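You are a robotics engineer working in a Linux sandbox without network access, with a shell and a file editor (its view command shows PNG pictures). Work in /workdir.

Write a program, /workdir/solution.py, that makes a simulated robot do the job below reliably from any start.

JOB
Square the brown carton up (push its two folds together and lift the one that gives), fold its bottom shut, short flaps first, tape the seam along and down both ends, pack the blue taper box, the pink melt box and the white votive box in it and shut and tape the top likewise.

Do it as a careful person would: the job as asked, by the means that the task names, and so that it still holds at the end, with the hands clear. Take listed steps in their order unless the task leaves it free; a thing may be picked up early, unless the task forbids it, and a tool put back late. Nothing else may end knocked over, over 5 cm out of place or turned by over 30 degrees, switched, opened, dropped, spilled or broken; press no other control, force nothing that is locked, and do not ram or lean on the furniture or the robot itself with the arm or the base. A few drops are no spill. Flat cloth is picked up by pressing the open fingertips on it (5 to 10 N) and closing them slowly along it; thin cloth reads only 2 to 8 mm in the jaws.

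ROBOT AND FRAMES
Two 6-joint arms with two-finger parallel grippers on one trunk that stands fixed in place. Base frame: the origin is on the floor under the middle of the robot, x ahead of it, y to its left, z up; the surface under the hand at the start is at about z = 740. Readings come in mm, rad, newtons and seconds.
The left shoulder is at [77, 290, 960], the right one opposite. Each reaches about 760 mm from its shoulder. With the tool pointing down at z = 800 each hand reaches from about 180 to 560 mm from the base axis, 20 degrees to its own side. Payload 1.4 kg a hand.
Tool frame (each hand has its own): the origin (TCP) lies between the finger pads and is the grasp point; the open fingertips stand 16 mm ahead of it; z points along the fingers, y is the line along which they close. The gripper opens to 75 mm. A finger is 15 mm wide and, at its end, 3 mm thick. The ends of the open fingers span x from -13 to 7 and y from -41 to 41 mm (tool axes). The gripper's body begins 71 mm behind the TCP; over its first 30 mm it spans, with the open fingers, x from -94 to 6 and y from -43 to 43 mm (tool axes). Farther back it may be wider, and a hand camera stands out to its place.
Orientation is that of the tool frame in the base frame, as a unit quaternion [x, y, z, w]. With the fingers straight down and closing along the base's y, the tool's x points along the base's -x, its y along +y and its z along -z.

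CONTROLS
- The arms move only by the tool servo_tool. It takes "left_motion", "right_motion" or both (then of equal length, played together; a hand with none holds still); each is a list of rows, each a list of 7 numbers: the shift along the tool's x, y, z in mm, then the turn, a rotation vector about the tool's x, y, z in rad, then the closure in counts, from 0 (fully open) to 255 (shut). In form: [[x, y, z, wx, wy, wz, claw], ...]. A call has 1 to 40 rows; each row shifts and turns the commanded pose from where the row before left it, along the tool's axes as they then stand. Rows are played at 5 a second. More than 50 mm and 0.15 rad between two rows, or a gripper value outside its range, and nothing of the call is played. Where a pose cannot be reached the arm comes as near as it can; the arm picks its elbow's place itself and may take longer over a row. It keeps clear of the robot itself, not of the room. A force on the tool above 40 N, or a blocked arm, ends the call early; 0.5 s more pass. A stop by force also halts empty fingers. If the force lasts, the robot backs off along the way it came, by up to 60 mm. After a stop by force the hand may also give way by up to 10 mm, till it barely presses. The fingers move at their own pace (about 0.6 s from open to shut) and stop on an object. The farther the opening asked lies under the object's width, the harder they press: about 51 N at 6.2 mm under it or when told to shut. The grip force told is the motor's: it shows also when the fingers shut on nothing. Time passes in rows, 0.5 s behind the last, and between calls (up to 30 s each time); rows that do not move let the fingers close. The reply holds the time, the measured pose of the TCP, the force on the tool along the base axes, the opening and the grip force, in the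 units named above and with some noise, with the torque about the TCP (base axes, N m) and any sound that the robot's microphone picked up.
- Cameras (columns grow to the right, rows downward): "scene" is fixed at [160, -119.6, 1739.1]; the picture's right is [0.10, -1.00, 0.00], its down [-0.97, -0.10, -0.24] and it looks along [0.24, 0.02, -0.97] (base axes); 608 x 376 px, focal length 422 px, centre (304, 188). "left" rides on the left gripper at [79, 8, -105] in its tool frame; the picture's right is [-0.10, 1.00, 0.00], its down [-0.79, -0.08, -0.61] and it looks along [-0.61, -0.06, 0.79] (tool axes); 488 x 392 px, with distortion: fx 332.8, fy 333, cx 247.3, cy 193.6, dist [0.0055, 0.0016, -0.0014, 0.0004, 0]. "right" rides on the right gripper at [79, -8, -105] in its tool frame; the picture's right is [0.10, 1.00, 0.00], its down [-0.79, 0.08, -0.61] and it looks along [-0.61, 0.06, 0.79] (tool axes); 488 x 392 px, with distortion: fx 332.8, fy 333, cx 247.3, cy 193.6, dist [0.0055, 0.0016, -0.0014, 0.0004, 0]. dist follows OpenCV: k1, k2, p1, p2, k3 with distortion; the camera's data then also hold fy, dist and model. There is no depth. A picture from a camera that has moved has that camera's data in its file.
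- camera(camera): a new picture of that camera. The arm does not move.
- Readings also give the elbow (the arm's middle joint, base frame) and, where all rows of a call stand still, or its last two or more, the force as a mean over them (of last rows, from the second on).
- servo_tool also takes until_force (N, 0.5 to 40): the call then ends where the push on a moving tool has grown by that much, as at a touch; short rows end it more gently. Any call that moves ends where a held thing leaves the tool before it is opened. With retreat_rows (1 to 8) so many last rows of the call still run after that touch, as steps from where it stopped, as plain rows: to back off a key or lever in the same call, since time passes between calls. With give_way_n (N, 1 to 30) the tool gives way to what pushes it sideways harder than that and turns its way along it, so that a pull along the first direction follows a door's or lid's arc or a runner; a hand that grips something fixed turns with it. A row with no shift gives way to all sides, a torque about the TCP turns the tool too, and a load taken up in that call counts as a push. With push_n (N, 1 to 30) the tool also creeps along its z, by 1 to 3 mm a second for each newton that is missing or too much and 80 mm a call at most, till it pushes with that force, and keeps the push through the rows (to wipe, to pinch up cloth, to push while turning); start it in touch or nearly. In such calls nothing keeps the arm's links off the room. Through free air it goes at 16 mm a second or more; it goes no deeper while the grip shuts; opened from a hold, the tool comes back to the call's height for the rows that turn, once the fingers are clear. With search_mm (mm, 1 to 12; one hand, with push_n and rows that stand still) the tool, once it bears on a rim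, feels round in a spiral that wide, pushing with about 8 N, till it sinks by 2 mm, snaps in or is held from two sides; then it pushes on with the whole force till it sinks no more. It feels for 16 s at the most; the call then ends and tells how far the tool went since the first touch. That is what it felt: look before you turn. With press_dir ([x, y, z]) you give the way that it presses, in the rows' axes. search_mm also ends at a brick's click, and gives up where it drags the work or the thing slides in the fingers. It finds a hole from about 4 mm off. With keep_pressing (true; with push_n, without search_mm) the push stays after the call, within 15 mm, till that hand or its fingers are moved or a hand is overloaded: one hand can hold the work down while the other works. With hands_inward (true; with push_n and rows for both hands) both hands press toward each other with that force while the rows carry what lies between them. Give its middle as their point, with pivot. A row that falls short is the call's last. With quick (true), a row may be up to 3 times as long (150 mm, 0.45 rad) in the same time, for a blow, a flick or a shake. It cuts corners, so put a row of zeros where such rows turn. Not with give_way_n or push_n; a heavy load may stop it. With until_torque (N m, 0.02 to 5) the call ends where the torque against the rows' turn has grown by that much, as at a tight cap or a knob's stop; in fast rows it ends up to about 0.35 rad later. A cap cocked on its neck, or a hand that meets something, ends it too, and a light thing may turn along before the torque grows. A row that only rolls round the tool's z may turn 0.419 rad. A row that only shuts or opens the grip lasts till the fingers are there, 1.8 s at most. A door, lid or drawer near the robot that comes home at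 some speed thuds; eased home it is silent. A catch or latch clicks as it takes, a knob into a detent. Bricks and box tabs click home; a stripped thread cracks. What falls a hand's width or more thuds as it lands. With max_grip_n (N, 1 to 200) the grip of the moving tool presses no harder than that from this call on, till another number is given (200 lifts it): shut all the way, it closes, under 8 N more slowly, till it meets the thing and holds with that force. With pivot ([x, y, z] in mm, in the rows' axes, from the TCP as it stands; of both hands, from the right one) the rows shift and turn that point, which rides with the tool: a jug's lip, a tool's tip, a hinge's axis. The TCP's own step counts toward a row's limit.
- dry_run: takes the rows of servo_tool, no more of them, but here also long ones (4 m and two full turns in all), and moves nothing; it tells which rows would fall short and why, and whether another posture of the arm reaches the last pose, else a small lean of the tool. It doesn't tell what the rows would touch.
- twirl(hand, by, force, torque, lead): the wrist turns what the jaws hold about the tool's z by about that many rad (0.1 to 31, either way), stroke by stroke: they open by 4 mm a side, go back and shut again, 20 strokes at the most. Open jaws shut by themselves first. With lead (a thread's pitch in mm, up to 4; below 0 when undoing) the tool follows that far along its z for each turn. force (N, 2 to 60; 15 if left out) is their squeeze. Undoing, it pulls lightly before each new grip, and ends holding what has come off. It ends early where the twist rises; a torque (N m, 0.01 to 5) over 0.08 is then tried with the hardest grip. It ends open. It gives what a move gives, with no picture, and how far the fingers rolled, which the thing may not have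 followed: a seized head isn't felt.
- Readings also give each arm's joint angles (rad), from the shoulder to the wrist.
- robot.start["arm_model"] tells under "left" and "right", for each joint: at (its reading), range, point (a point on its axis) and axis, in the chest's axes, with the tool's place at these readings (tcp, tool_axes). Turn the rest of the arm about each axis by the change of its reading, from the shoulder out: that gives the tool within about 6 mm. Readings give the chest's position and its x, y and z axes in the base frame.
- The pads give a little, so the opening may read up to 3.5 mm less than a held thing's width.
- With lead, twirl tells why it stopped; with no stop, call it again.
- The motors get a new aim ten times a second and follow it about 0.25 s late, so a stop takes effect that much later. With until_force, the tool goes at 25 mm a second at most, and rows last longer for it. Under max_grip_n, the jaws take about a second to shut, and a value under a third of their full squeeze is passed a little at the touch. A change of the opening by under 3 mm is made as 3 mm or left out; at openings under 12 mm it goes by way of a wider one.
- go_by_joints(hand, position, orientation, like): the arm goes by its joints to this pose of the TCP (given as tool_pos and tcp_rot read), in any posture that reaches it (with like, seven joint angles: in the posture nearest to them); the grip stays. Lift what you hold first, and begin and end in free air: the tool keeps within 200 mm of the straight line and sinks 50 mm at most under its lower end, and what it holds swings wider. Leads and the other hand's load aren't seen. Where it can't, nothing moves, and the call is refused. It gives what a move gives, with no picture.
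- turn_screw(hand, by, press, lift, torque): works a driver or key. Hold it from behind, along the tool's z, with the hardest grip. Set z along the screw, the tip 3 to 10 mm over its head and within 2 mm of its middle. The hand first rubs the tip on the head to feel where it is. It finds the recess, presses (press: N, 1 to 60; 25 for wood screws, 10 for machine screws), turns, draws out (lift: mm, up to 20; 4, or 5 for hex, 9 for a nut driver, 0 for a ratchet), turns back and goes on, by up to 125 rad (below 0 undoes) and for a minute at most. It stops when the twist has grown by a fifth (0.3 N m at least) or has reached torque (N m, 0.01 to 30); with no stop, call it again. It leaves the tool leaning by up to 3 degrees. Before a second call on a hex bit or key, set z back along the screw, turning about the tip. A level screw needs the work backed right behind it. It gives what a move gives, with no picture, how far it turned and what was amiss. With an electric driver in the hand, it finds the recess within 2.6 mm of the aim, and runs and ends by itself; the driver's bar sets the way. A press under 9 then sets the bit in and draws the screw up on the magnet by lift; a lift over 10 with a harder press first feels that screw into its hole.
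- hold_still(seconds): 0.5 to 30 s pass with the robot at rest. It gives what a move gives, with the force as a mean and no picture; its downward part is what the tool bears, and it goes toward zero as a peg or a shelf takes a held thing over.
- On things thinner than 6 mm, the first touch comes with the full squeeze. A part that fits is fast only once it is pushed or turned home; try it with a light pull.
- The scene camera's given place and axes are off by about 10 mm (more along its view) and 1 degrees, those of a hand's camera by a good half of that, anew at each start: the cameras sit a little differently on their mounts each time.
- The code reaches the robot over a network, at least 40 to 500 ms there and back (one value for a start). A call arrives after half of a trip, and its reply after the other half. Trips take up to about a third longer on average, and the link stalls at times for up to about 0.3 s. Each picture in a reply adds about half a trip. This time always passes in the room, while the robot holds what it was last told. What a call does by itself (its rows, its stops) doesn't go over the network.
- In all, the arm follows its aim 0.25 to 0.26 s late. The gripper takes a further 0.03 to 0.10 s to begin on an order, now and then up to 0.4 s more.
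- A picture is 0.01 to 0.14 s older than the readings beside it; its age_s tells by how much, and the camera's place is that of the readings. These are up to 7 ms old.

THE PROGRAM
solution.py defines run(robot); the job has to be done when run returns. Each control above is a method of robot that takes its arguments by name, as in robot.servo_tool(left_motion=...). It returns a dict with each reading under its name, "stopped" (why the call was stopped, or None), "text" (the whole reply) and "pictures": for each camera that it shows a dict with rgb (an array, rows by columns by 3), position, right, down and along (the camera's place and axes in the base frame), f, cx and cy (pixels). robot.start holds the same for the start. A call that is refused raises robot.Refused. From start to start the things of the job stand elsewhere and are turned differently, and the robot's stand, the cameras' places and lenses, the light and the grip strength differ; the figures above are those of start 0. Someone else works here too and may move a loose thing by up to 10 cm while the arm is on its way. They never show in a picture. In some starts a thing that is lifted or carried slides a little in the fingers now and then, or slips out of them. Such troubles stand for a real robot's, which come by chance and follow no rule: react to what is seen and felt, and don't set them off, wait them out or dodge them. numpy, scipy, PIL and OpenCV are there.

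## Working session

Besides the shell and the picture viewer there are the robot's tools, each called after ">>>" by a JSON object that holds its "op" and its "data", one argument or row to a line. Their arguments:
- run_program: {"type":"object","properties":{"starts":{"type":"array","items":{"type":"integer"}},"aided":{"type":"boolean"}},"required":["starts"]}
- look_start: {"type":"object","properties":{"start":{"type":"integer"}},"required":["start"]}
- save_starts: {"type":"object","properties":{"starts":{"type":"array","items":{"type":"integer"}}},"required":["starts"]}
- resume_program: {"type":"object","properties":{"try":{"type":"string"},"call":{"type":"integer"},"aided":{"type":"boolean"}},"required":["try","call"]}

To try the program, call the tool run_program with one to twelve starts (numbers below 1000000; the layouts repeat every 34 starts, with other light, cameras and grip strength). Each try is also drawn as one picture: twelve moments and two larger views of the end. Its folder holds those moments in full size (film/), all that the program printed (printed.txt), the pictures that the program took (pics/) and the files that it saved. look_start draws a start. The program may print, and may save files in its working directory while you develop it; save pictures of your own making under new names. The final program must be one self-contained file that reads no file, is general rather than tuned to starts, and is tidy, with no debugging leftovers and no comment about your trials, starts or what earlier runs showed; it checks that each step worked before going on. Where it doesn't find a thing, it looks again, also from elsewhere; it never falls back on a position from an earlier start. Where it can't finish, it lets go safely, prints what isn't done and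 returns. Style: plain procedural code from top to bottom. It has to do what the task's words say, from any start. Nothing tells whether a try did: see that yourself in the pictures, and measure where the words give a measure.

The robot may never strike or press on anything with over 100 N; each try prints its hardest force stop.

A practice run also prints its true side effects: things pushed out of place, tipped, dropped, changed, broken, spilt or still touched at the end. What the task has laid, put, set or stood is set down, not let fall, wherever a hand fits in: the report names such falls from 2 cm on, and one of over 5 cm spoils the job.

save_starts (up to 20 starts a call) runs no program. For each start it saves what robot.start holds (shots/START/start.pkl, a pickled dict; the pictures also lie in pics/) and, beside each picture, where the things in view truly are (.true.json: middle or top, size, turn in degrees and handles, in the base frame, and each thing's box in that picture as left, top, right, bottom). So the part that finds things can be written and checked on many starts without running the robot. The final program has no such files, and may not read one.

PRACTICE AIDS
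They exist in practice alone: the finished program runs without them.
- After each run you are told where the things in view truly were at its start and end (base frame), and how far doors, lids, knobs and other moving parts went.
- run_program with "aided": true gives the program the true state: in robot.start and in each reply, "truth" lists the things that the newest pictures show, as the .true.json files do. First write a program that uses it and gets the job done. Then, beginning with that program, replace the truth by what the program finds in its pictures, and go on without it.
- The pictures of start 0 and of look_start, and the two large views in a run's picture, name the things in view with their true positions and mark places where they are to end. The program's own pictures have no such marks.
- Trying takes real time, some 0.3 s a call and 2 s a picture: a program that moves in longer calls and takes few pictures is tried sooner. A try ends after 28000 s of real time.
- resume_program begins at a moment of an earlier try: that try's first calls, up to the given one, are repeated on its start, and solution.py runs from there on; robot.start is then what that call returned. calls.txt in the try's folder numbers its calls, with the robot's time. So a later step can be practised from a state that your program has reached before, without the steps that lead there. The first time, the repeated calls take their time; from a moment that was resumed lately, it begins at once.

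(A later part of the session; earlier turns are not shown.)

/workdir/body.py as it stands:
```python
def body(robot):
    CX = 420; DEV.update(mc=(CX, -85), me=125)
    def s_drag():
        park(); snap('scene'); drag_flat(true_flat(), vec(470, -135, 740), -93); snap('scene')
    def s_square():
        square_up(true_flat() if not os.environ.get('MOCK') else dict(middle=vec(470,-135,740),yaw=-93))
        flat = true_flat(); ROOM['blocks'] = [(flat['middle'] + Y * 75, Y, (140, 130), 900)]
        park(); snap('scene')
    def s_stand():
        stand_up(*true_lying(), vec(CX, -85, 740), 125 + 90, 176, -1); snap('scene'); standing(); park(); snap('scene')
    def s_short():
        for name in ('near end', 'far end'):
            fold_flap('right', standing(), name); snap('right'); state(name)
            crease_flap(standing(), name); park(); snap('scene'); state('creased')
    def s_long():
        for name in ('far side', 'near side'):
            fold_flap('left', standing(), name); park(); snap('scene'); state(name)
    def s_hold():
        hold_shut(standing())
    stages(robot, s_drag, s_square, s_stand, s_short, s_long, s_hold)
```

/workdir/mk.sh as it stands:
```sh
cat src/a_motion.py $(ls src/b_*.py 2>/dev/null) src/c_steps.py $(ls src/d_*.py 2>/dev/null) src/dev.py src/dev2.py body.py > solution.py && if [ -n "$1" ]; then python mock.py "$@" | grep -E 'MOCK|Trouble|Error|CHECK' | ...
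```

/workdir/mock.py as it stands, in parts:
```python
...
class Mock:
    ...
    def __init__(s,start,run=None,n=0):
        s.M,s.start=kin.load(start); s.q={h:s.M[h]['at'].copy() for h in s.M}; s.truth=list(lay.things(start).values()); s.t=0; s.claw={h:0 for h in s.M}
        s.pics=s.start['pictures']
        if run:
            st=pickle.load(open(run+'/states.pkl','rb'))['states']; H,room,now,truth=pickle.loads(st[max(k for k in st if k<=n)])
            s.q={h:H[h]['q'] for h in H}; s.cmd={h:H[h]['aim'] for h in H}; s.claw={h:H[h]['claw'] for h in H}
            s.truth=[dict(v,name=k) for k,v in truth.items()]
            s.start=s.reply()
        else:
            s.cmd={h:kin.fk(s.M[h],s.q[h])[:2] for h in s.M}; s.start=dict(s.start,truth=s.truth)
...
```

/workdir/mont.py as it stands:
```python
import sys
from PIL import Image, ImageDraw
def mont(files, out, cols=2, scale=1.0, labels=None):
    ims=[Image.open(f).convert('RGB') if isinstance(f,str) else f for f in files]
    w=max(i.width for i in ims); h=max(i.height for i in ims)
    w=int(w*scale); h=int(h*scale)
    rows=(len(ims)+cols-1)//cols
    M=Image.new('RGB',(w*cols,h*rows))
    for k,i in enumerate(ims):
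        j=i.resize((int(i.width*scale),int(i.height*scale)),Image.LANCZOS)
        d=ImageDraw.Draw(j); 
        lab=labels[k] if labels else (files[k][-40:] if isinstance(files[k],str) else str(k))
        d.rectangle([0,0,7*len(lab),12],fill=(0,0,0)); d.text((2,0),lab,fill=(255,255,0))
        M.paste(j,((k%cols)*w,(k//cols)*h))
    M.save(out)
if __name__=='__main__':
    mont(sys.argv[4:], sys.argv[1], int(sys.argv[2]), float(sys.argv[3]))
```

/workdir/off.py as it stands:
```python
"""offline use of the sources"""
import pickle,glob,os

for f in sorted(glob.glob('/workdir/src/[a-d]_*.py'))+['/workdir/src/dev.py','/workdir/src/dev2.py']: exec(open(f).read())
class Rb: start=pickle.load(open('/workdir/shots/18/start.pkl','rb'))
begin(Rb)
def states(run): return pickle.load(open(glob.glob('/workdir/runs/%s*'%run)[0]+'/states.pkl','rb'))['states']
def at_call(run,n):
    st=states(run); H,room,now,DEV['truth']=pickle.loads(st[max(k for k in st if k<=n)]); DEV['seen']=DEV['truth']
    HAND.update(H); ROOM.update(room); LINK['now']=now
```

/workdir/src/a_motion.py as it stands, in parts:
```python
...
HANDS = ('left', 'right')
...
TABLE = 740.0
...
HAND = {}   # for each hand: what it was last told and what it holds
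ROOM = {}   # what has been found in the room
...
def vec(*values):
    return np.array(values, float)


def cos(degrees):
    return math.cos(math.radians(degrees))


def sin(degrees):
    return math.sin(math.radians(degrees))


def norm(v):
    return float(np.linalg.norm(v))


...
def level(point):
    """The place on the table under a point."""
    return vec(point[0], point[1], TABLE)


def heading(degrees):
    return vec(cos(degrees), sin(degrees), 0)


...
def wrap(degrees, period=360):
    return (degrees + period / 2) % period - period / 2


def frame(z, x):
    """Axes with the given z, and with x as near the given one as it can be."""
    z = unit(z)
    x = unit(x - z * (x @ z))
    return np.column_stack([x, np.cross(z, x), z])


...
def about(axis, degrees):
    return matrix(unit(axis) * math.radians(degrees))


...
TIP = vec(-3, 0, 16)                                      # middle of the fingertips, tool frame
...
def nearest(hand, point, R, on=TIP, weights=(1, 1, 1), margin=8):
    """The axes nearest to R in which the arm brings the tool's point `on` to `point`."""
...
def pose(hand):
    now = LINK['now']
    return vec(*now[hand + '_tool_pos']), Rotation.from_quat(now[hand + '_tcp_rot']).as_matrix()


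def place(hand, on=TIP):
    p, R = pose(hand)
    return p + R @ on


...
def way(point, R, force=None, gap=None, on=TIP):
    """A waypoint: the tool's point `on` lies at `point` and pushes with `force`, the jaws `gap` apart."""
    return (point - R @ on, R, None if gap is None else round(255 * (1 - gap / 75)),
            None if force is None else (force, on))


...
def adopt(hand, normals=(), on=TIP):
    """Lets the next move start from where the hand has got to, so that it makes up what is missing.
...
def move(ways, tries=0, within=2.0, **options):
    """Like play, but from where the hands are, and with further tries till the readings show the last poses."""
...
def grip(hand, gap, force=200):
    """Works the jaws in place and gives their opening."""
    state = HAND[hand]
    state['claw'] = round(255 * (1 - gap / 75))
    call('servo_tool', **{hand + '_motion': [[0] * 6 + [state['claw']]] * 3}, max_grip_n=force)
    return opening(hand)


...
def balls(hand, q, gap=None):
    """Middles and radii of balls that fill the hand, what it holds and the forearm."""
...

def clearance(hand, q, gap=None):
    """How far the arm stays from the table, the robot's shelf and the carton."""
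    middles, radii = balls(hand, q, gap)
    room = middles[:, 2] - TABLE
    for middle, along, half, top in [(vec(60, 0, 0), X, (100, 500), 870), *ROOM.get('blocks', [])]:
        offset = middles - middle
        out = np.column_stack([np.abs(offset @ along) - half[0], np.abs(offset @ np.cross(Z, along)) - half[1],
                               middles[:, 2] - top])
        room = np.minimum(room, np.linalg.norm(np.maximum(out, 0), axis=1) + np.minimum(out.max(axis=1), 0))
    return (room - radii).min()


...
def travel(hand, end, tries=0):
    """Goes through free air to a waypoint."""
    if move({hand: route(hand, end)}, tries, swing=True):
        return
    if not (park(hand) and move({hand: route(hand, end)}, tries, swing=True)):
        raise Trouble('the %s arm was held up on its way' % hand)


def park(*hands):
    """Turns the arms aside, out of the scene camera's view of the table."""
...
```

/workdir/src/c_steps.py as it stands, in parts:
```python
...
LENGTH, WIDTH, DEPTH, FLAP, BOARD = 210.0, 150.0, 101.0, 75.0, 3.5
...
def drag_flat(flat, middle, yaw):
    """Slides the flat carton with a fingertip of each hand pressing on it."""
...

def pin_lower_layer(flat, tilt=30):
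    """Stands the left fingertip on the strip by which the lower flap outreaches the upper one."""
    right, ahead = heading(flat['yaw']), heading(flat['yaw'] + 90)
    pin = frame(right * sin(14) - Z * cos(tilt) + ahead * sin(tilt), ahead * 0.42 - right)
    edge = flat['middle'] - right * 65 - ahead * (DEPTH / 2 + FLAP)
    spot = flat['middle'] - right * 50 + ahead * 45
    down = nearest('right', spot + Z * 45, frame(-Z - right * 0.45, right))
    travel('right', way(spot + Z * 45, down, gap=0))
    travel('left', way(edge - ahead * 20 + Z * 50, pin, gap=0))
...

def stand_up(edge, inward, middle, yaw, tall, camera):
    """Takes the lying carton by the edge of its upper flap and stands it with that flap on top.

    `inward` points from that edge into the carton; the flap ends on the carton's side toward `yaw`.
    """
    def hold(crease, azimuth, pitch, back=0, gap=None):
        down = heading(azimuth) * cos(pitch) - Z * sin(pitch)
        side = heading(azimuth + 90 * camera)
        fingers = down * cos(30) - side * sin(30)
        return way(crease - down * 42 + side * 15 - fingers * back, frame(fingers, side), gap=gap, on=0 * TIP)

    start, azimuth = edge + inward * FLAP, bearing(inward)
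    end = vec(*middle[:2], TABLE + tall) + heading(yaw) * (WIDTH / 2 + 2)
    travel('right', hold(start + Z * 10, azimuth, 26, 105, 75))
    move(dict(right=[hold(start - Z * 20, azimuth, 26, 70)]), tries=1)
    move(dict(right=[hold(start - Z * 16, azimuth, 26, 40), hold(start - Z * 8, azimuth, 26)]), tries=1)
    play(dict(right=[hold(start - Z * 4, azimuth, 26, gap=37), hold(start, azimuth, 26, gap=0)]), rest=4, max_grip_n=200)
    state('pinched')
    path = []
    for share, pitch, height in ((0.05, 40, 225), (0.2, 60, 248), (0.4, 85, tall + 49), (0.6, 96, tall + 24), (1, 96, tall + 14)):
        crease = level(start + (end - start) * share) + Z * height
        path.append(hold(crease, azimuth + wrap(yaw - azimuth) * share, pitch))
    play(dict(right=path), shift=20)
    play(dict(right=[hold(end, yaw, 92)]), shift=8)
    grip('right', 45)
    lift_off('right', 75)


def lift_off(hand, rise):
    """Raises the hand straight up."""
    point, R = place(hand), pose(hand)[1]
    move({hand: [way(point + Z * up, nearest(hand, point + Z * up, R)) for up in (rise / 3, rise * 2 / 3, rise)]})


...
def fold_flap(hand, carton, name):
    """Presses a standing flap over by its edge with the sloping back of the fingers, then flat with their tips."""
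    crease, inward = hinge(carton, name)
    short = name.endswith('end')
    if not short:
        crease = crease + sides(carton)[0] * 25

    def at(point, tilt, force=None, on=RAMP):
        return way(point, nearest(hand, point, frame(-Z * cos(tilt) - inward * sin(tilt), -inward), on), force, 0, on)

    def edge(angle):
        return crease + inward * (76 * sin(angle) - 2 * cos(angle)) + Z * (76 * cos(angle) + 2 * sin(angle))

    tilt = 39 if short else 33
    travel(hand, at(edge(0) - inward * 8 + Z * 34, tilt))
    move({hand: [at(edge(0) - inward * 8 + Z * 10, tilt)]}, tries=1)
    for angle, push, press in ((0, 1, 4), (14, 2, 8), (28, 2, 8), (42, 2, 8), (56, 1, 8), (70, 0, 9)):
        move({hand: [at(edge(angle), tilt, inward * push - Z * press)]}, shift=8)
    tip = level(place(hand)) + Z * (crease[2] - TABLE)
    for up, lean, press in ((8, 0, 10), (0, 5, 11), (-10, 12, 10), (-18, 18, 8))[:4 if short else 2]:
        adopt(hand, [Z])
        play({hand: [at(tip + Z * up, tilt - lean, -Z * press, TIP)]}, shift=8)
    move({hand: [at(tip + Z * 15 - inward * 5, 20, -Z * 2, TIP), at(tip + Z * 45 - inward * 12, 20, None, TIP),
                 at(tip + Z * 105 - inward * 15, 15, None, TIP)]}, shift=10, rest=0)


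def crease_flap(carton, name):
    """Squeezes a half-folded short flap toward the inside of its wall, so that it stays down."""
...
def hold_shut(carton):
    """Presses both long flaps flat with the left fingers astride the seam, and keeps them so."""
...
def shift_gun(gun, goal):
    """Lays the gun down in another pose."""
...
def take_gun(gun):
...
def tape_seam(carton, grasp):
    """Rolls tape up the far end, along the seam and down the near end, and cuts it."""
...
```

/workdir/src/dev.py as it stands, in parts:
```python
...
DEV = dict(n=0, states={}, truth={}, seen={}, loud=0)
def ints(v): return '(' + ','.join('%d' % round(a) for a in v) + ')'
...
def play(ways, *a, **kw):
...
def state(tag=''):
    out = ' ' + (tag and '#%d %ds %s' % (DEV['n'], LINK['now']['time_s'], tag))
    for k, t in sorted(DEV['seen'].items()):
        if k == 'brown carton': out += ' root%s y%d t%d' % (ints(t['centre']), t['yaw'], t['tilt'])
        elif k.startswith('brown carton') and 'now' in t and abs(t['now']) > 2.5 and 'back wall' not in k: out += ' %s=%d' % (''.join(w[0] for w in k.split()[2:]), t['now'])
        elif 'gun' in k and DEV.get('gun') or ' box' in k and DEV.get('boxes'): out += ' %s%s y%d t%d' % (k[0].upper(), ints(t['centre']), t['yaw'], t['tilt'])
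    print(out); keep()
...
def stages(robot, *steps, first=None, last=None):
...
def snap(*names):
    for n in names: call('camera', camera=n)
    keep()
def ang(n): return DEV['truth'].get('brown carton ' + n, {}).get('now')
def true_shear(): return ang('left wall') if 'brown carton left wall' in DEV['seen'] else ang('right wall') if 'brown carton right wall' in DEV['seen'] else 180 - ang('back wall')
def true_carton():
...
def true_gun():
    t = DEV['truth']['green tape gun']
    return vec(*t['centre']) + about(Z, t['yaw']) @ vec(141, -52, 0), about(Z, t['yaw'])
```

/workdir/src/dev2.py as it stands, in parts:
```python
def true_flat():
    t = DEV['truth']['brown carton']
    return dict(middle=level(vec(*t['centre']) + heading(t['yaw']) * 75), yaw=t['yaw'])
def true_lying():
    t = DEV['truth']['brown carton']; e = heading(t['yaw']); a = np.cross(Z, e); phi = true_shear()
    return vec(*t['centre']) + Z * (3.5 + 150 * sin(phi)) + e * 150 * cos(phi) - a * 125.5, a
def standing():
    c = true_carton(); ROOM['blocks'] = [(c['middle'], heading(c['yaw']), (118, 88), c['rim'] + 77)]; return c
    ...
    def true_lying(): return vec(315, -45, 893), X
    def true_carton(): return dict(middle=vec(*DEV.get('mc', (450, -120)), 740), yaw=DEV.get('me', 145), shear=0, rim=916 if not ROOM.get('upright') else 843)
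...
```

```bash
cd /workdir && python - <<'E'
s=open('src/c_steps.py').read()
a=s.index("def pin_lower_layer"); b=s.index("def stand_up")
new='''def pin_lower_layer(flat):
    """Stands the left fingertip on the lower flap, where it outreaches the upper one or that has risen from it."""
    right, ahead = heading(flat['yaw']), heading(flat['yaw'] + 90)
    tilt = 38 if flat['open'] > 17 else 30
    pin = frame(right * sin(14) - Z * cos(tilt) + ahead * sin(tilt), ahead * 0.42 - right)
    edge = flat['middle'] - right * 60 - ahead * (DEPTH / 2 + FLAP)
    if flat['open'] > 17:
        travel('left', way(edge - ahead * 25 + Z * 50, pin, gap=0))
        move(dict(left=[way(edge + ahead * 6 + Z * 20, pin)]), tries=2)
        play(dict(left=[way(edge + ahead * 13 + Z * 3.5, pin, -Z * force) for force in (2, 7, 14)]), shift=6)
        return edge + ahead * 13 + Z * 3.5, pin

    spot = flat['middle'] - right * 50 + ahead * 45
    down = nearest('right', spot + Z * 45, frame(-Z - right * 0.45, right))
    travel('right', way(spot + Z * 75, down, gap=0))
    travel('left', way(edge - ahead * 20 + Z * 50, pin, gap=0))
    move(dict(left=[way(edge - ahead * 20 + Z * 17, pin)], right=[way(spot + Z * 18, down)]), tries=1)
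    foot = edge - ahead * 20 + Z * 3
    play(dict(left=[way(foot, pin, -Z * force) for force in (3, 8, 12)],
              right=[way(spot + Z * 9, down, -Z * force) for force in (3, 10, 19)]), shift=6)
    pressed = place('left')[2]
    play(dict(left=[way(foot, pin, -Z * 4), way(foot, pin, -Z * 1.5)]))
    edge[2] = place('left')[2]
    adopt('left', [Z])
    play(dict(left=[way(edge - ahead * 6, pin, -Z), way(edge, pin, ahead * 3.5 - Z / 2)]), shift=4)
    edge = edge + ahead * ((place('left') - edge) @ ahead)
    for attempt in range(4):
        adopt('left', [ahead])
        play(dict(left=[way(edge + Z * 7 + ahead * 4, pin, ahead * 3.5 + Z)]), shift=3)
        if place('left')[2] - edge[2] > 5:
            break
    play(dict(left=[way(edge + Z * 5 + ahead * 6, pin, ahead * 4)]), shift=5)
    seat = edge + Z * 3.5 + ahead * 6
    play(dict(left=[way(seat, pin, ahead * push - Z * force) for push, force in ((4, 2), (4.5, 5), (4, 8), (2.5, 14))]), shift=3)
    print('    dz', place('left')[2] - pressed)
    lift_off('right', 40)
    return (seat, pin) if 1.5 < place('left')[2] - pressed < 6.5 else None


def square_up(flat):
    """Holds the lower layer down with a fingertip, pushes the far fold toward the other and lifts it."""
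    right, ahead = heading(flat['yaw']), heading(flat['yaw'] + 90)
    crease = flat['middle'] + right * 35

    def fold(angle, force=0.0, out=0, up=0):
        radius = np.interp(angle, [0, 15, 45], [148, 148, 132]) + out
        lean = np.interp(angle, [0, 15, 60], [25, 25, 50])
        point = crease + right * radius * cos(angle) + Z * (radius * sin(angle) + up)
        R = frame(-right * sin(lean) - Z * cos(lean), -ahead) @ about(Z, np.interp(angle, [75, 120], [0, -35]))
        return way(point - ahead * np.interp(angle, [15, 90], [55, 62]), R, -right * force, 0)

    def lift(*stations):
        for angle, force in stations:
            hold = way(seat, pin, ahead * 1.5 + right * min(angle / 15, 3) - Z * min(14 + angle / 6, 19))
            if not play(dict(right=[fold(angle, force)], left=[hold]), shift=7, rest=0):
                return False
        return place('left')[2] > foot[2] - 3.5 and norm(place('left') - foot) < 25

    def show(tag): print('    ', tag, ints(10 * (place('left') - foot)), ints(place('right')), end=''); state()
    seated = pin_lower_layer(flat)
    if seated:
        (seat, pin), foot = seated, place('left')
        first = flat['open'] - 4 if flat['open'] > 17 else 0
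        travel('right', fold(first, out=22, up=45))
        move(dict(right=[fold(first, out=22, up=0 if first else 12)]), tries=1)
        if not first:
            play(dict(right=[fold(0, out=20, up=-2)]), shift=8)
            play(dict(right=[fold(0, 2, out=-4), fold(0, 4, out=-4)]), shift=6); show('touch')
            crease = crease + right * ((place('right') - crease) @ right - 148)
            adopt('right', [right, Z])
            play(dict(right=[fold(*step) for step in ((0, 4.5), (4, 4.5), (8, 4.5), (16, 4))]), shift=6)
        reached = first
        for angles in ((25, 35), (45, 55), (65, 75), (85, 95), (105, 115, 125), (135, 143, 150)):
            if angles[-1] > first:
                good = lift(*[(angle, np.interp(angle, [25, 45], [3, 1.5])) for angle in angles if angle > first]); show(angles[-1])
                reached = angles[-1]
                if not good:
                    break
        play(dict(right=[fold(angle) for angle in range(reached, reached // 3, -10)]), shift=15)
        p, R = pose('right')
        move(dict(right=[(p + right * 20 + Z * 10, R), (p + right * 40 + Z * 30, R), (p + right * 60 + Z * 60, R)]), rest=0)
    p, R = pose('left')
    move(dict(left=[(p + Z * 12, R), (p + Z * 25 - ahead * 30, R), (p + Z * 90 - ahead * 35 - right * 60, R)]), rest=0)


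'''
s=s[:a]+new+s[b:]
s=s.replace("tilt = 39 if short else 33","tilt = 37 if short else 33").replace("((8, 0, 10), (0, 5, 11), (-10, 12, 10), (-18, 18, 8))","((8, 5, 10), (0, 11, 11), (-10, 17, 10), (-16, 22, 8))")
open('src/c_steps.py','w').write(s)
s=open('src/dev2.py').read()
s=s.replace("yaw=t['yaw'])\ndef true_lying","yaw=t['yaw'], open=true_shear())\ndef true_lying")
open('src/dev2.py','w').write(s)
s=open('body.py').read()
s=s.replace("""        square_up(true_flat() if not os.environ.get('MOCK') else dict(middle=vec(470,-135,740),yaw=-93))
        flat = true_flat(); ROOM['blocks'] = [(flat['middle'] + Y * 75, Y, (140, 130), 900)]
        park(); snap('scene')""","""        for attempt in range(3):
            square_up(true_flat() if not os.environ.get('MOCK') else dict(middle=vec(470,-135,740),yaw=-93,open=attempt*25))
            flat = true_flat(); ROOM['blocks'] = [(flat['middle'] + Y * 75, Y, (140, 130), 900)]
            park(); snap('scene'); state('squared')
            if true_shear() > 75: break""").replace("s_hold)\n","s_hold, last='s_square')\n")
open('body.py','w').write(s)
E
python - <<'E'
import os; os.chdir('/workdir')
exec(open('off.py').read())
right,ahead=heading(-90),heading(0)
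print((frame(-right*sin(50)-Z*cos(50),-ahead)@about(Z,-35))[:,0], right)
E
sh mk.sh 18
```

```text
[-0.8 -0.4 -0.4] [ 0. -1.  0.]
CHECK #8 apart 112 shelf 174 margin 1 drag_flat:476
CHECK #9 apart 118 shelf 173 margin 0 drag_flat:476
CHECK #10 apart 109 shelf 181 margin 0 drag_flat:476
CHECK #37 apart 186 shelf -8 margin 43 square_up:566
CHECK #48 apart 185 shelf -7 margin 43 square_up:566
MOCK END, time 140
```

```bash
cd /workdir && sed -i 's/(p + Z \* 25 - ahead \* 30, R), (p + Z \* 90 - ahead \* 35 - right \* 60, R)/(p + Z * 28 - ahead * 22, R), (p + Z * 90 - ahead * 28 - right * 60, R)/' src/c_steps.py && sh mk.sh 18
```

```text
CHECK #8 apart 112 shelf 174 margin 1 drag_flat:476
CHECK #9 apart 118 shelf 173 margin 0 drag_flat:476
CHECK #10 apart 109 shelf 181 margin 0 drag_flat:476
CHECK #37 apart 189 shelf 0 margin 44 square_up:566
CHECK #48 apart 189 shelf 0 margin 44 square_up:566
MOCK END, time 140
```

>>> {"op": "run_program", "data": {
  "starts": [18,5,7],
  "aided": true
}}

```text
start 18: the program ran to its end; ended at 131 s after 54 calls; force stops 0; side effects: none; picture: runs/061_start18/film.png
truly, at the start (base frame, mm): brown carton middle [428.0, -55.0, 742.0], turned -90.0 degrees; blue taper box middle [398.0, 200.0, 753.0], turned 2.0 degrees; brown carton inside top [383.0, -55.0, 818.0], turned -90.0 degrees; pink melt box middle [396.0, 118.0, 757.0], turned 5.0 degrees; white votive box middle [628.0, 174.0, 760.0], turned -110.0 degrees; purple wax rosette middle [398.0, 336.0, 766.0], turned 132.0 degrees; teal wax rosette middle [458.0, 336.0, 766.0], turned -154.0 degrees; brown carton front bottom flap middle [339.0, -55.0, 742.0], turned to 0.0 degrees (shut 90.0, open 0.0); brown carton left bottom flap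 middle [343.0, -25.0, 748.0], turned to 0.0 degrees (shut 90.0, open 0.0); pink wax bloom middle [398.0, 394.0, 766.0], turned 95.0 degrees; brown carton back bottom flap middle [339.0, -205.0, 751.0], turned to 0.0 degrees (shut 90.0, open 0.0); plant board middle [458.0, 365.0, 750.0], turned -90.0 degrees; tall wax cactus middle [518.0, 365.0, 782.0], turned -117.0 degrees; brown carton left wall middle [428.0, -25.0, 748.0], turned to 2.0 degrees (shut 90.0, open 0.0); brown carton back wall middle [428.0, -205.0, 751.0], turned to 178.0 degrees (shut 90.0, open 0.0); brown carton left top flap middle [513.0, -25.0, 748.0], turned to 0.0 degrees (shut 90.0, open 0.0)
truly, at the end (base frame, mm): brown carton middle [479.0, -54.0, 742.0], turned -92.0 degrees; blue taper box middle [398.0, 200.0, 753.0], turned 2.0 degrees; pink melt box middle [396.0, 119.0, 757.0], turned 5.0 degrees; white votive box middle [628.0, 174.0, 760.0], turned -110.0 degrees; pink wax bloom middle [398.0, 394.0, 766.0], turned 95.0 degrees; green tape gun middle [462.0, -442.0, 769.0], turned 5.0 degrees; concrete candle trough middle [478.0, 590.0, 763.0], turned -90.0 degrees; purple wax rosette middle [398.0, 336.0, 766.0], turned 132.0 degrees
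truly, parts that move: brown carton front bottom flap turns from 90 (shut) to 0 (open) degrees: 0 at the start, -0.2 to 1.9 on the way, -0.1 at the end; brown carton left bottom flap turns from 90 (shut) to 0 (open) degrees: 0 at the start, -2.7 to 0.9 on the way, 0.9 at the end; brown carton back bottom flap turns from 90 (shut) to 0 (open) degrees: 0 at the start, 0 to 0 on the way, 0 at the end; brown carton left wall turns from 90 (shut) to 0 (open) degrees: 2 at the start, 2 to 135 on the way, 88.3 at the end; brown carton back wall turns from 90 (shut) to 0 (open) degrees: 178 at the start, 45 to 178 on the way, 91.7 at the end; brown carton left top flap turns from 90 (shut) to 0 (open) degrees: 0 at the start, 0 to 0.2 on the way, 0.2 at the end; brown carton front top flap turns from 90 (shut) to 0 (open) degrees: 0 at the start, 0 to 0.2 on the way, 0.2 at the end; brown carton back top flap turns from 90 (shut) to 0 (open) degrees: 0 at the start, 0 to 0 on the way, 0 at the end
 #1 1s == s_drag root(428,-55,742) y-90 t0
 #16 39s == s_square root(474,-61,742) y-94 t0
    dz 2.480952897700149
     touch (5,0,0) (405,-311,743)  root(475,-61,742) y-94 t0
     35 (2,7,-9) (407,-291,809)  root(476,-59,742) y-94 t0 lw=28
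     55 (2,5,-8) (408,-250,851)  root(476,-59,742) y-94 t0 lw=51
     75 (3,5,-9) (408,-191,880)  root(476,-59,743) y-94 t2 lw=77
     95 (4,4,-8) (404,-150,864)  root(476,-59,742) y-94 t0 lw=94
     125 (5,3,-8) (409,-86,848)  root(477,-59,742) y-94 t0 lw=123
     150 (23,17,-12) (413,-59,830)  root(479,-54,742) y-92 t0 lw=135
 #53 128s squared root(479,-54,742) y-92 t0
 #54 130s == s_stand root(479,-54,742) y-92 t0

start 5: the program ran to its end; ended at 163 s after 57 calls; force stops 0; side effects: none; picture: runs/061_start5/film.png
truly, at the start (base frame, mm): brown carton middle [428.0, -58.0, 742.0], turned -73.0 degrees; blue taper box middle [564.0, 310.0, 753.0], turned 2.0 degrees; brown carton inside top [386.0, -71.0, 818.0], turned -73.0 degrees; pink melt box middle [342.0, 209.0, 757.0], turned -169.0 degrees; white votive box middle [554.0, 181.0, 760.0], turned -54.0 degrees; purple wax rosette middle [398.0, 386.0, 766.0], turned 132.0 degrees; teal wax rosette middle [458.0, 386.0, 766.0], turned -154.0 degrees; brown carton left bottom flap middle [338.0, -54.0, 748.0], turned to 0.0 degrees (shut 90.0, open 0.0); brown carton front bottom flap middle [343.0, -84.0, 742.0], turned to 0.0 degrees (shut 90.0, open 0.0); brown carton back bottom flap middle [388.0, -227.0, 751.0], turned to 0.0 degrees (shut 90.0, open 0.0); pink wax bloom middle [398.0, 444.0, 766.0], turned 95.0 degrees; brown carton left wall middle [419.0, -29.0, 748.0], turned to 2.0 degrees (shut 90.0, open 0.0); tall wax cactus middle [518.0, 415.0, 782.0], turned -117.0 degrees; plant board middle [458.0, 415.0, 750.0], turned -90.0 degrees; brown carton back wall middle [472.0, -201.0, 751.0], turned to 178.0 degrees (shut 90.0, open 0.0); brown carton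 left top flap middle [501.0, -4.0, 748.0], turned to 0.0 degrees (shut 90.0, open 0.0)
truly, at the end (base frame, mm): brown carton middle [467.0, -56.0, 742.0], turned -91.0 degrees; blue taper box middle [564.0, 310.0, 753.0], turned 2.0 degrees; brown carton inside top [422.0, -55.0, 819.0], turned -91.0 degrees; pink melt box middle [342.0, 209.0, 757.0], turned -169.0 degrees; white votive box middle [554.0, 181.0, 760.0], turned -54.0 degrees; brown carton front top flap middle [556.0, -59.0, 742.0], turned to 0.1 degrees (shut 90.0, open 0.0); brown carton left wall middle [468.0, -26.0, 748.0], turned to 2.0 degrees (shut 90.0, open 0.0); brown carton left top flap middle [553.0, -28.0, 748.0], turned to 0.3 degrees (shut 90.0, open 0.0); brown carton back wall middle [463.0, -206.0, 751.0], turned to 178.0 degrees (shut 90.0, open 0.0); brown carton back top flap middle [552.0, -208.0, 751.0], turned to 0.0 degrees (shut 90.0, open 0.0); brown carton front bottom flap middle [378.0, -54.0, 742.0], turned to -0.1 degrees (shut 90.0, open 0.0); brown carton left bottom flap middle [383.0, -24.0, 748.0], turned to -0.1 degrees (shut 90.0, open 0.0); brown carton back bottom flap middle [374.0, -204.0, 751.0], turned to 0.0 degrees (shut 90.0, open 0.0); green tape gun middle [464.0, -382.0, 769.0], turned 1.0 degrees; carton leaflet middle [818.0, -139.0, 873.0], turned -90.0 degrees; purple wax rosette middle [398.0, 386.0, 766.0], turned 132.0 degrees
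truly, parts that move: brown carton left bottom flap turns from 90 (shut) to 0 (open) degrees: 0 at the start, -0.1 to 0.4 on the way, -0.1 at the end; brown carton front bottom flap turns from 90 (shut) to 0 (open) degrees: 0 at the start, -0.2 to 0.1 on the way, -0.1 at the end; brown carton back bottom flap turns from 90 (shut) to 0 (open) degrees: 0 at the start, 0 to 0 on the way, 0 at the end; brown carton left wall turns from 90 (shut) to 0 (open) degrees: 2 at the start, 2 to 2 on the way, 2 at the end; brown carton back wall turns from 90 (shut) to 0 (open) degrees: 178 at the start, 178 to 178 on the way, 178 at the end; brown carton left top flap turns from 90 (shut) to 0 (open) degrees: 0 at the start, 0 to 0.3 on the way, 0.3 at the end; brown carton front top flap turns from 90 (shut) to 0 (open) degrees: 0 at the start, 0 to 0.1 on the way, 0.1 at the end; brown carton back top flap turns from 90 (shut) to 0 (open) degrees: 0 at the start, 0 to 0 on the way, 0 at the end
 #1 1s == s_drag root(428,-58,742) y-73 t0
 #16 42s == s_square root(462,-56,742) y-90 t0
    dz 3.5058064223808287
     touch (11,-5,-2) (411,-293,752)  root(465,-56,742) y-91 t0
     35 (-1,-22,-10) (400,-242,804)  root(465,-56,742) y-91 t0
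     55 (1,-23,-10) (402,-211,830)  root(465,-56,742) y-91 t0
     75 (2,-24,-10) (397,-168,845)  root(466,-56,742) y-91 t0
     95 (4,-25,-10) (393,-122,848)  root(466,-56,742) y-91 t0
     125 (6,-26,-10) (396,-60,827)  root(466,-56,742) y-91 t0
     150 (7,-28,-10) (395,-25,781)  root(466,-56,742) y-91 t0
 #53 135s squared root(467,-56,742) y-91 t0
   #55 left hand out of reach, approached as far as the arm can: row 28 (row 28: the arm would meet the other arm; short by 12.0 mm and 0.035 rad)
   #57 left hand out of reach, approached as far as the arm can: row 28 (row 28: the arm would meet the other arm; short by 11.0 mm and 0.035 rad)
travel:415 <- pin_lower_layer:499 <- square_up:543 <- s_square:880 <- stages:810 <- body:895 <- run:825 Trouble('the left arm was held up on its way')

start 7: the program ran to its end; ended at 7 s after 3 calls; force stops 0; side effects: none; picture: runs/061_start7/film.png
truly, at the start (base frame, mm): brown carton middle [474.0, -61.0, 742.0], turned -79.0 degrees; blue taper box middle [721.0, 151.0, 753.0], turned -122.0 degrees; brown carton inside top [431.0, -69.0, 818.0], turned -79.0 degrees; pink melt box middle [411.0, 109.0, 757.0], turned 7.0 degrees; white votive box middle [558.0, 176.0, 760.0], turned 142.0 degrees; pink wax bloom middle [448.0, 394.0, 766.0], turned 95.0 degrees; concrete candle trough middle [528.0, 590.0, 763.0], turned -90.0 degrees; purple wax rosette middle [448.0, 336.0, 766.0], turned 132.0 degrees; brown carton left bottom flap middle [385.0, -47.0, 748.0], turned to 0.0 degrees (shut 90.0, open 0.0); brown carton front bottom flap middle [387.0, -78.0, 742.0], turned to 0.0 degrees (shut 90.0, open 0.0); plant board middle [508.0, 365.0, 750.0], turned -90.0 degrees; teal wax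 rosette middle [508.0, 336.0, 766.0], turned -154.0 degrees; tall wax cactus middle [568.0, 365.0, 782.0], turned -117.0 degrees; yellow wax bloom middle [448.0, 786.0, 766.0], turned -53.0 degrees; brown carton back bottom flap middle [416.0, -225.0, 751.0], turned to 0.0 degrees (shut 90.0, open 0.0); brown carton left wall middle [469.0, -31.0, 748.0], turned to 2.0 degrees (shut 90.0, open 0.0)
truly, at the end (base frame, mm): blue taper box middle [721.0, 151.0, 753.0], turned -122.0 degrees; brown carton inside top [431.0, -69.0, 818.0], turned -79.0 degrees; pink melt box middle [411.0, 109.0, 757.0], turned 7.0 degrees; white votive box middle [558.0, 176.0, 760.0], turned 142.0 degrees; pink wax bloom middle [448.0, 394.0, 766.0], turned 95.0 degrees; yellow wax bloom middle [448.0, 786.0, 766.0], turned -53.0 degrees
truly, parts that move: brown carton left bottom flap turns from 90 (shut) to 0 (open) degrees: 0 at the start, 0 to 0 on the way, 0 at the end; brown carton front bottom flap turns from 90 (shut) to 0 (open) degrees: 0 at the start, 0 to 0 on the way, 0 at the end; brown carton back bottom flap turns from 90 (shut) to 0 (open) degrees: 0 at the start, 0 to 0 on the way, 0 at the end; brown carton left wall turns from 90 (shut) to 0 (open) degrees: 2 at the start, 2 to 2 on the way, 2 at the end
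 #1 1s == s_drag root(474,-61,742) y-79 t0
true_shear:832 <- true_flat:845 <- s_drag:877 <- stages:810 <- body:895 <- run:825 TypeError("unsupported operand type(s) for -: 'int' and 'NoneType'")
```

```bash
cd /workdir && python - <<'E'
s=open('src/c_steps.py').read()
s=s.replace('''def lift_off(hand, rise):''','''def carry(carton, middle, yaw):
    """Slides the open carton to another place, holding it by its near long flap."""
    def hold(share, up=0, gap=None):
        turned = carton['yaw'] + wrap(yaw - carton['yaw']) * share
        point = (level(carton['middle'] + (middle - carton['middle']) * share) + heading(turned + 90) * (WIDTH / 2 + 2)
                 + Z * (carton['rim'] - TABLE + 48 + up))
        return way(point, nearest('right', point, frame(-Z, heading(turned)), 0 * TIP), gap=gap, on=0 * TIP)

    travel('right', hold(0, 65, 56), tries=1)
    move(dict(right=[hold(0)]), tries=1)
    if grip('right', 0) > 1:
        move(dict(right=[hold(0.5, 2), hold(1, 2)]), tries=1, shift=15)
    grip('right', 40)
    lift_off('right', 75)


def lift_off(hand, rise):''')
open('src/c_steps.py','w').write(s)
s=open('src/a_motion.py').read()
s=s.replace('''def clearance(hand, q, gap=None):
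    """How far the arm stays from the table, the robot's shelf and the carton."""
    middles, radii = balls(hand, q, gap)
    room = middles[:, 2] - TABLE
''','''def clearance(hand, q, gap=None):
    """How far the arm stays from the table, the other arm, the robot's shelf and the carton."""
    middles, radii = balls(hand, q, gap)
    other = HANDS[hand == 'left']
    others, sizes = balls(other, HAND[other]['q'])
    room = np.minimum(middles[:, 2] - TABLE, (np.linalg.norm(middles[:, None] - others, axis=2) - sizes).min(axis=1))
''')
open('src/a_motion.py','w').write(s)
s=open('src/dev2.py').read()
s=s.replace("def true_flat():","def true_flat():")
open('src/dev2.py','w').write(s)
s=open('src/dev.py').read()
s=s.replace("else 180 - ang('back wall')","else 180 - (ang('back wall') or 178)")
open('src/dev.py','w').write(s)
E
cat > body.py <<'E'
def body(robot):
    CX = 420; DEV.update(mc=(CX, -85), me=125); MOCK = os.environ.get('MOCK')
    TC, TE = (435, -100), 143
    def s_drag():
        park(); snap('scene'); drag_flat(true_flat(), vec(470, -135, 740), -93); snap('scene')
    def s_square():
        for attempt in range(3):
            square_up(true_flat() if not MOCK else dict(middle=vec(470,-135,740),yaw=-93,open=attempt*25))
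            flat = true_flat(); ROOM['blocks'] = [(flat['middle'] + Y * 75, Y, (140, 130), 900)]
            park(); snap('scene'); state('squared')
            if true_shear() > 75: break
    def s_stand():
        stand_up(*true_lying(), vec(CX, -85, 740), 125 + 90, 176, -1); snap('scene'); standing(); park(); snap('scene')
    def s_short():
        for name in ('near end', 'far end'):
            fold_flap('right', standing(), name); snap('right'); state(name)
            crease_flap(standing(), name); park(); snap('scene'); state('creased')
    def s_long():
        carry(standing(), vec(*TC, 740), TE); DEV.update(mc=TC, me=TE); park(); snap('scene'); state('carried')
        for name in ('far side', 'near side'):
            fold_flap('left', standing(), name); park(); snap('scene'); state(name)
    def s_hold():
        DEV.update(mc=TC, me=TE); hold_shut(standing())
    def s_gun():
        c = true_carton(); ROOM['blocks'] = [(c['middle'], heading(c['yaw']), (110, 80), c['rim'] + 5)]
        gun = vec(462, -443, 769) + about(Z, 6) @ vec(141, -52, 0), about(Z, 6); ROOM['home'] = gun
        roll = vec(425, -415, 769); G = about(Z, 68); goal = roll - G @ vec(-109, 62, 0), G
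        shift_gun(gun, goal); snap('right'); DEV['gun'] = 1; state('gun')
        if 'green tape gun' in DEV['seen'] and not MOCK: goal = true_gun()
        ROOM['gun'] = goal; ROOM['grasp'] = take_gun(goal); snap('right'); state('taken')
    def s_tape():
        DEV.update(mc=TC, me=TE); ROOM['carton'] = true_carton()
        tape_seam(ROOM['carton'], ROOM['grasp'])
    stages(robot, s_drag, s_square, s_stand, s_short, s_long, s_hold, s_gun, s_tape)
E
sh mk.sh 060_start28 107
```

```text
Traceback (most recent call last):
  File "/workdir/mock.py", line 38, in <module>
    run=glob.glob('/workdir/runs/%s_*'%sys.argv[1])[0]; r=Mock(int(run.split('start')[1])%34,run,int(sys.argv[2]))
        ~~~~~~~~~~~~~~~~~~~~~~~~~~~~~~~~~~~~~~~~~~~^^^
IndexError: list index out of range
```

```bash
cd /workdir && sed -i "s#'/workdir/runs/%s_\*'%sys.argv\[1\]#'/workdir/runs/%s*'%sys.argv[1]#; s#s.start=s.reply()#s.t=now['time_s']; s.start=s.reply(); s.start.update({k:now[k] for k in ('left_tool_pos','right_tool_pos')})#" mock.py && sh mk.sh 060_start28 107
```

```text
CHECK #189 apart 24 shelf 218 margin 57 roll:744
CHECK #190 apart 24 shelf 199 margin 52 roll:744
CHECK #191 apart 24 shelf 179 margin 48 roll:744
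CHECK #199 apart 20 shelf 108 margin 37 tape_seam:767
CHECK #201 apart 22 shelf 108 margin 38 roll:744
CHECK #202 apart 22 shelf 106 margin 36 roll:744
MOCK END, time 441
```

>>> {"op": "resume_program", "data": {
  "try": "060_start28",
  "call": 107,
  "aided": true
}}

```text
start 28: the program ran to its end; ended at 468 s after 109 calls; force stops 0; side effects: carton front bottom is still touched; tape gun is still touched; picture: runs/062_start28/film.png
truly, at the start (base frame, mm): brown carton middle [408.0, -63.0, 742.0], turned -90.0 degrees; blue taper box middle [382.0, 196.0, 753.0], turned -5.0 degrees; brown carton inside top [363.0, -63.0, 818.0], turned -90.0 degrees; pink melt box middle [396.0, 113.0, 757.0], turned -6.0 degrees; white votive box middle [555.0, 207.0, 760.0], turned 157.0 degrees; brown carton front bottom flap middle [319.0, -64.0, 742.0], turned to 0.0 degrees (shut 90.0, open 0.0); brown carton left bottom flap middle [322.0, -33.0, 748.0], turned to 0.0 degrees (shut 90.0, open 0.0); brown carton left wall middle [407.0, -33.0, 748.0], turned to 2.0 degrees (shut 90.0, open 0.0); brown carton back bottom flap middle [319.0, -213.0, 751.0], turned to 0.0 degrees (shut 90.0, open 0.0); purple wax rosette middle [398.0, 336.0, 766.0], turned 132.0 degrees; brown carton back wall middle [408.0, -213.0, 751.0], turned to 178.0 degrees (shut 90.0, open 0.0); teal wax rosette middle [458.0, 336.0, 766.0], turned -154.0 degrees; pink wax bloom middle [398.0, 394.0, 766.0], turned 95.0 degrees; brown carton left top flap middle [492.0, -33.0, 748.0], turned to 0.0 degrees (shut 90.0, open 0.0); brown carton front top flap middle [496.0, -63.0, 742.0], turned to 0.0 degrees (shut 90.0, open 0.0); plant board middle [458.0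, 365.0, 750.0], turned -90.0 degrees
truly, at the end (base frame, mm): brown carton middle [460.0, -64.0, 866.0], turned 147.0 degrees; blue taper box middle [382.0, 196.0, 753.0], turned -5.0 degrees; brown carton inside top [419.0, -128.0, 911.0], turned 147.0 degrees; pink melt box middle [393.0, 125.0, 757.0], turned 4.0 degrees; white votive box middle [555.0, 207.0, 760.0], turned 157.0 degrees; brown carton front bottom flap middle [440.0, -96.0, 917.0], turned to 90.3 degrees (shut 90.0, open 0.0); brown carton right bottom flap middle [360.0, -91.0, 913.0], turned to 90.0 degrees (shut 90.0, open 0.0); green tape gun middle [247.0, -13.0, 1002.0], turned -34.0 degrees; brown carton right wall middle [328.0, -70.0, 866.0], turned to 89.2 degrees (shut 90.0, open 0.0); brown carton back bottom flap middle [396.0, -160.0, 917.0], turned to 90.0 degrees (shut 90.0, open 0.0); brown carton left bottom flap middle [476.0, -164.0, 913.0], turned to 90.0 degrees (shut 90.0, open 0.0); brown carton front top flap middle [460.0, -64.0, 778.0], turned to -0.0 degrees (shut 90.0, open 0.0); brown carton back wall middle [376.0, -192.0, 866.0], turned to 90.8 degrees (shut 90.0, open 0.0); brown carton right top flap middle [328.0, -70.0, 781.0], turned to 0.1 degrees (shut 90.0, open 0.0); purple wax rosette middle [398.0, 336.0, 766.0], turned 132.0 degrees; teal wax rosette middle [458.0, 336.0, 766.0], turned -154.0 degrees
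truly, parts that move: brown carton front bottom flap turns from 90 (shut) to 0 (open) degrees: 0 at the start, -1.7 to 90.3 on the way, 90.3 at the end; brown carton left bottom flap turns from 90 (shut) to 0 (open) degrees: 0 at the start, -1.6 to 152.3 on the way, 90 at the end; brown carton left wall turns from 90 (shut) to 0 (open) degrees: 2 at the start, 2 to 135 on the way, 89.2 at the end; brown carton back bottom flap turns from 90 (shut) to 0 (open) degrees: 0 at the start, -14.7 to 90.3 on the way, 90 at the end; brown carton back wall turns from 90 (shut) to 0 (open) degrees: 178 at the start, 45 to 178 on the way, 90.8 at the end; brown carton left top flap turns from 90 (shut) to 0 (open) degrees: 0 at the start, 0 to 0.2 on the way, 0.2 at the end; brown carton front top flap turns from 90 (shut) to 0 (open) degrees: 0 at the start, -3.1 to 5 on the way, -0 at the end; brown carton back top flap turns from 90 (shut) to 0 (open) degrees: 0 at the start, -3 to 4.9 on the way, 1.9 at the end
resumed (np.float64(0.0), '060_start28', 's_long', 107)
 #117 267s carried root(479,-40,866) y144 t90
 #132 301s far side root(455,-68,866) y147 t90 bbf=-6
   #133 left hand out of reach, approached as far as the arm can: row 26 (row 26: the arm can't take that pose from this posture; short by 22.0 mm and 0.035 rad)
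 #148 346s near side root(464,-60,866) y146 t90
 #149 348s == s_hold root(464,-60,866) y146 t90
 #159 367s == s_gun root(461,-61,866) y146 t90 bbf=90 fbf=90 lbf=90 lw=89 rbf=90 rw=89
 #168 384s gun root(461,-62,866) y146 t90 bbf=90 fbf=90 lbf=90 lw=89 rbf=90 rw=89 G(421,-446,769) y69 t0
 #173 398s taken root(461,-62,866) y146 t90 bbf=90 fbf=90 lbf=90 lw=89 rbf=90 rw=89 G(418,-442,855) y70 t1
 #174 399s == s_tape root(461,-62,866) y146 t90 bbf=90 fbf=90 lbf=90 lw=89 rbf=90 rw=89 G(418,-442,855) y70 t1
   #181 (-119.5, -55, 86, 1) (-118,-2,-51)
   #182 (-119.5, -55, 86, 4.5) (-113,-1,-52)
   #183 heard: rip
   #183 (-119.5, -35, 86, 4.5, -1) (-113,0,-33)
   #184 heard: rip
   #184 (-119.5, -17, 86, 4.5, -1) (-113,0,-10)
   #185 (-122.5, -8, 85) (-119,3,0)
   #186 (-122.5, 22, 80) (-119,0,23)
   #188 heard: rip
   #188 (-80, 13.0, 76, 0, 2) (-79,5,13)
   #189 (-80, 13.0, 76, 0, 5) (-78,2,12)
   #190 heard: rip
   #190 (-60, 13.0, 78, 1, 5) (-53,-2,12)
   #191 heard: rip
   #191 (-40, 13.0, 78, 1, 5) (-30,-1,12)
 #192 432s half root(461,-62,866) y146 t90 bbf=90 fbf=90 lbf=90 lw=89 rbf=90 rw=89 G(461,-157,1080) y-39 t89
 #197 440s steady root(460,-64,866) y147 t90 bbf=90 fbf=90 lbf=90 lw=89 rbf=90 rw=89 G(460,-157,1079) y-39 t89
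   #198 heard: rip
   #198 (-15, 13.0, 75, 0, 5) (-14,1,12)
   #199 heard: rip
   #199 (15, 13.0, 70, 0, 5) (16,2,12)
   #200 heard: rip, rip
   #200 (45, 13.0, 62, 0, 5) (43,2,10)
   #201 heard: rip
   #201 (70, 13.0, 52, 0, 5) (67,2,8)
   #202 heard: rip
   #202 (88, 13.0, 43, 0, 5) (85,-1,6)
 #204 454s end of top root(460,-64,866) y147 t90 bbf=90 fbf=90 lbf=90 rbf=90 rw=89 G(289,-41,1060) y-35 t89
   #205 (92, 22, 40) (89,-5,22)
 #211 463s before wall root(460,-64,866) y147 t90 bbf=90 fbf=90 lbf=90 rbf=90 rw=89 G(240,-10,1003) y-34 t90
   #212 (119.5, -45, 38, -2) (121,-2,-44)
   #213 heard: snap, rip
   #213 (119.5, -45, 38, -4.5) (120,1,-45)
 #215 466s pressed root(460,-63,866) y147 t90 bbf=90 fbf=90 lbf=90 rbf=90 rw=89 G(247,-13,1002) y-34 t89
 #216 468s == end root(460,-64,866) y147 t90 bbf=90 fbf=90 lbf=90 rbf=90 rw=89 G(247,-13,1002) y-34 t89
```

```bash
cd /workdir && ls runs/062_start28/pics | tail -14; cat runs/062_start28/calls.txt | tail -5 | cut -c1-200; python mont.py m 3 0.85 $(ls runs/062_start28/pics/*.png | tail -6)
```

```text
242_left.json
242_left.png
243_scene.json
243_scene.png
246_left.json
246_left.png
248_left.json
248_left.png
250_left.json
250_left.png
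253_left.json
253_left.png
254_scene.json
254_scene.png
212 464.9 s servo_tool
213 466.2 s servo_tool
214 466.4 s camera
215 466.7 s camera
216 468.0 s hold_stillTraceback (most recent call last):
    format = EXTENSION[ext]
             ~~~~~~~~~^^^^^
KeyError: ''

The above exception was the direct cause of the following exception:

Traceback (most recent call last):
  File "/workdir/mont.py", line 17, in <module>
    mont(sys.argv[4:], sys.argv[1], int(sys.argv[2]), float(sys.argv[3]))
    ~~~~^^^^^^^^^^^^^^^^^^^^^^^^^^^^^^^^^^^^^^^^^^^^^^^^^^^^^^^^^^^^^^^^^
  File "/workdir/mont.py", line 15, in mont
    M.save(out)
    ~~~~~~^^^^^
ValueError: unknown file extension: 
```

View /workdir/view/m.png

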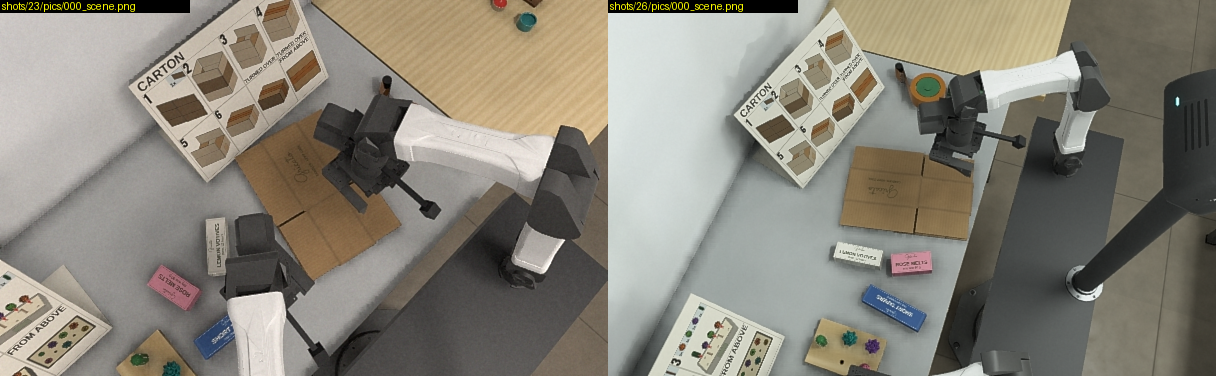

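```bash
cd /workdir && python mont.py view/m.png 3 0.85 $(ls runs/062_start28/pics/*.png | tail -6)
```

```text
(no output)
```

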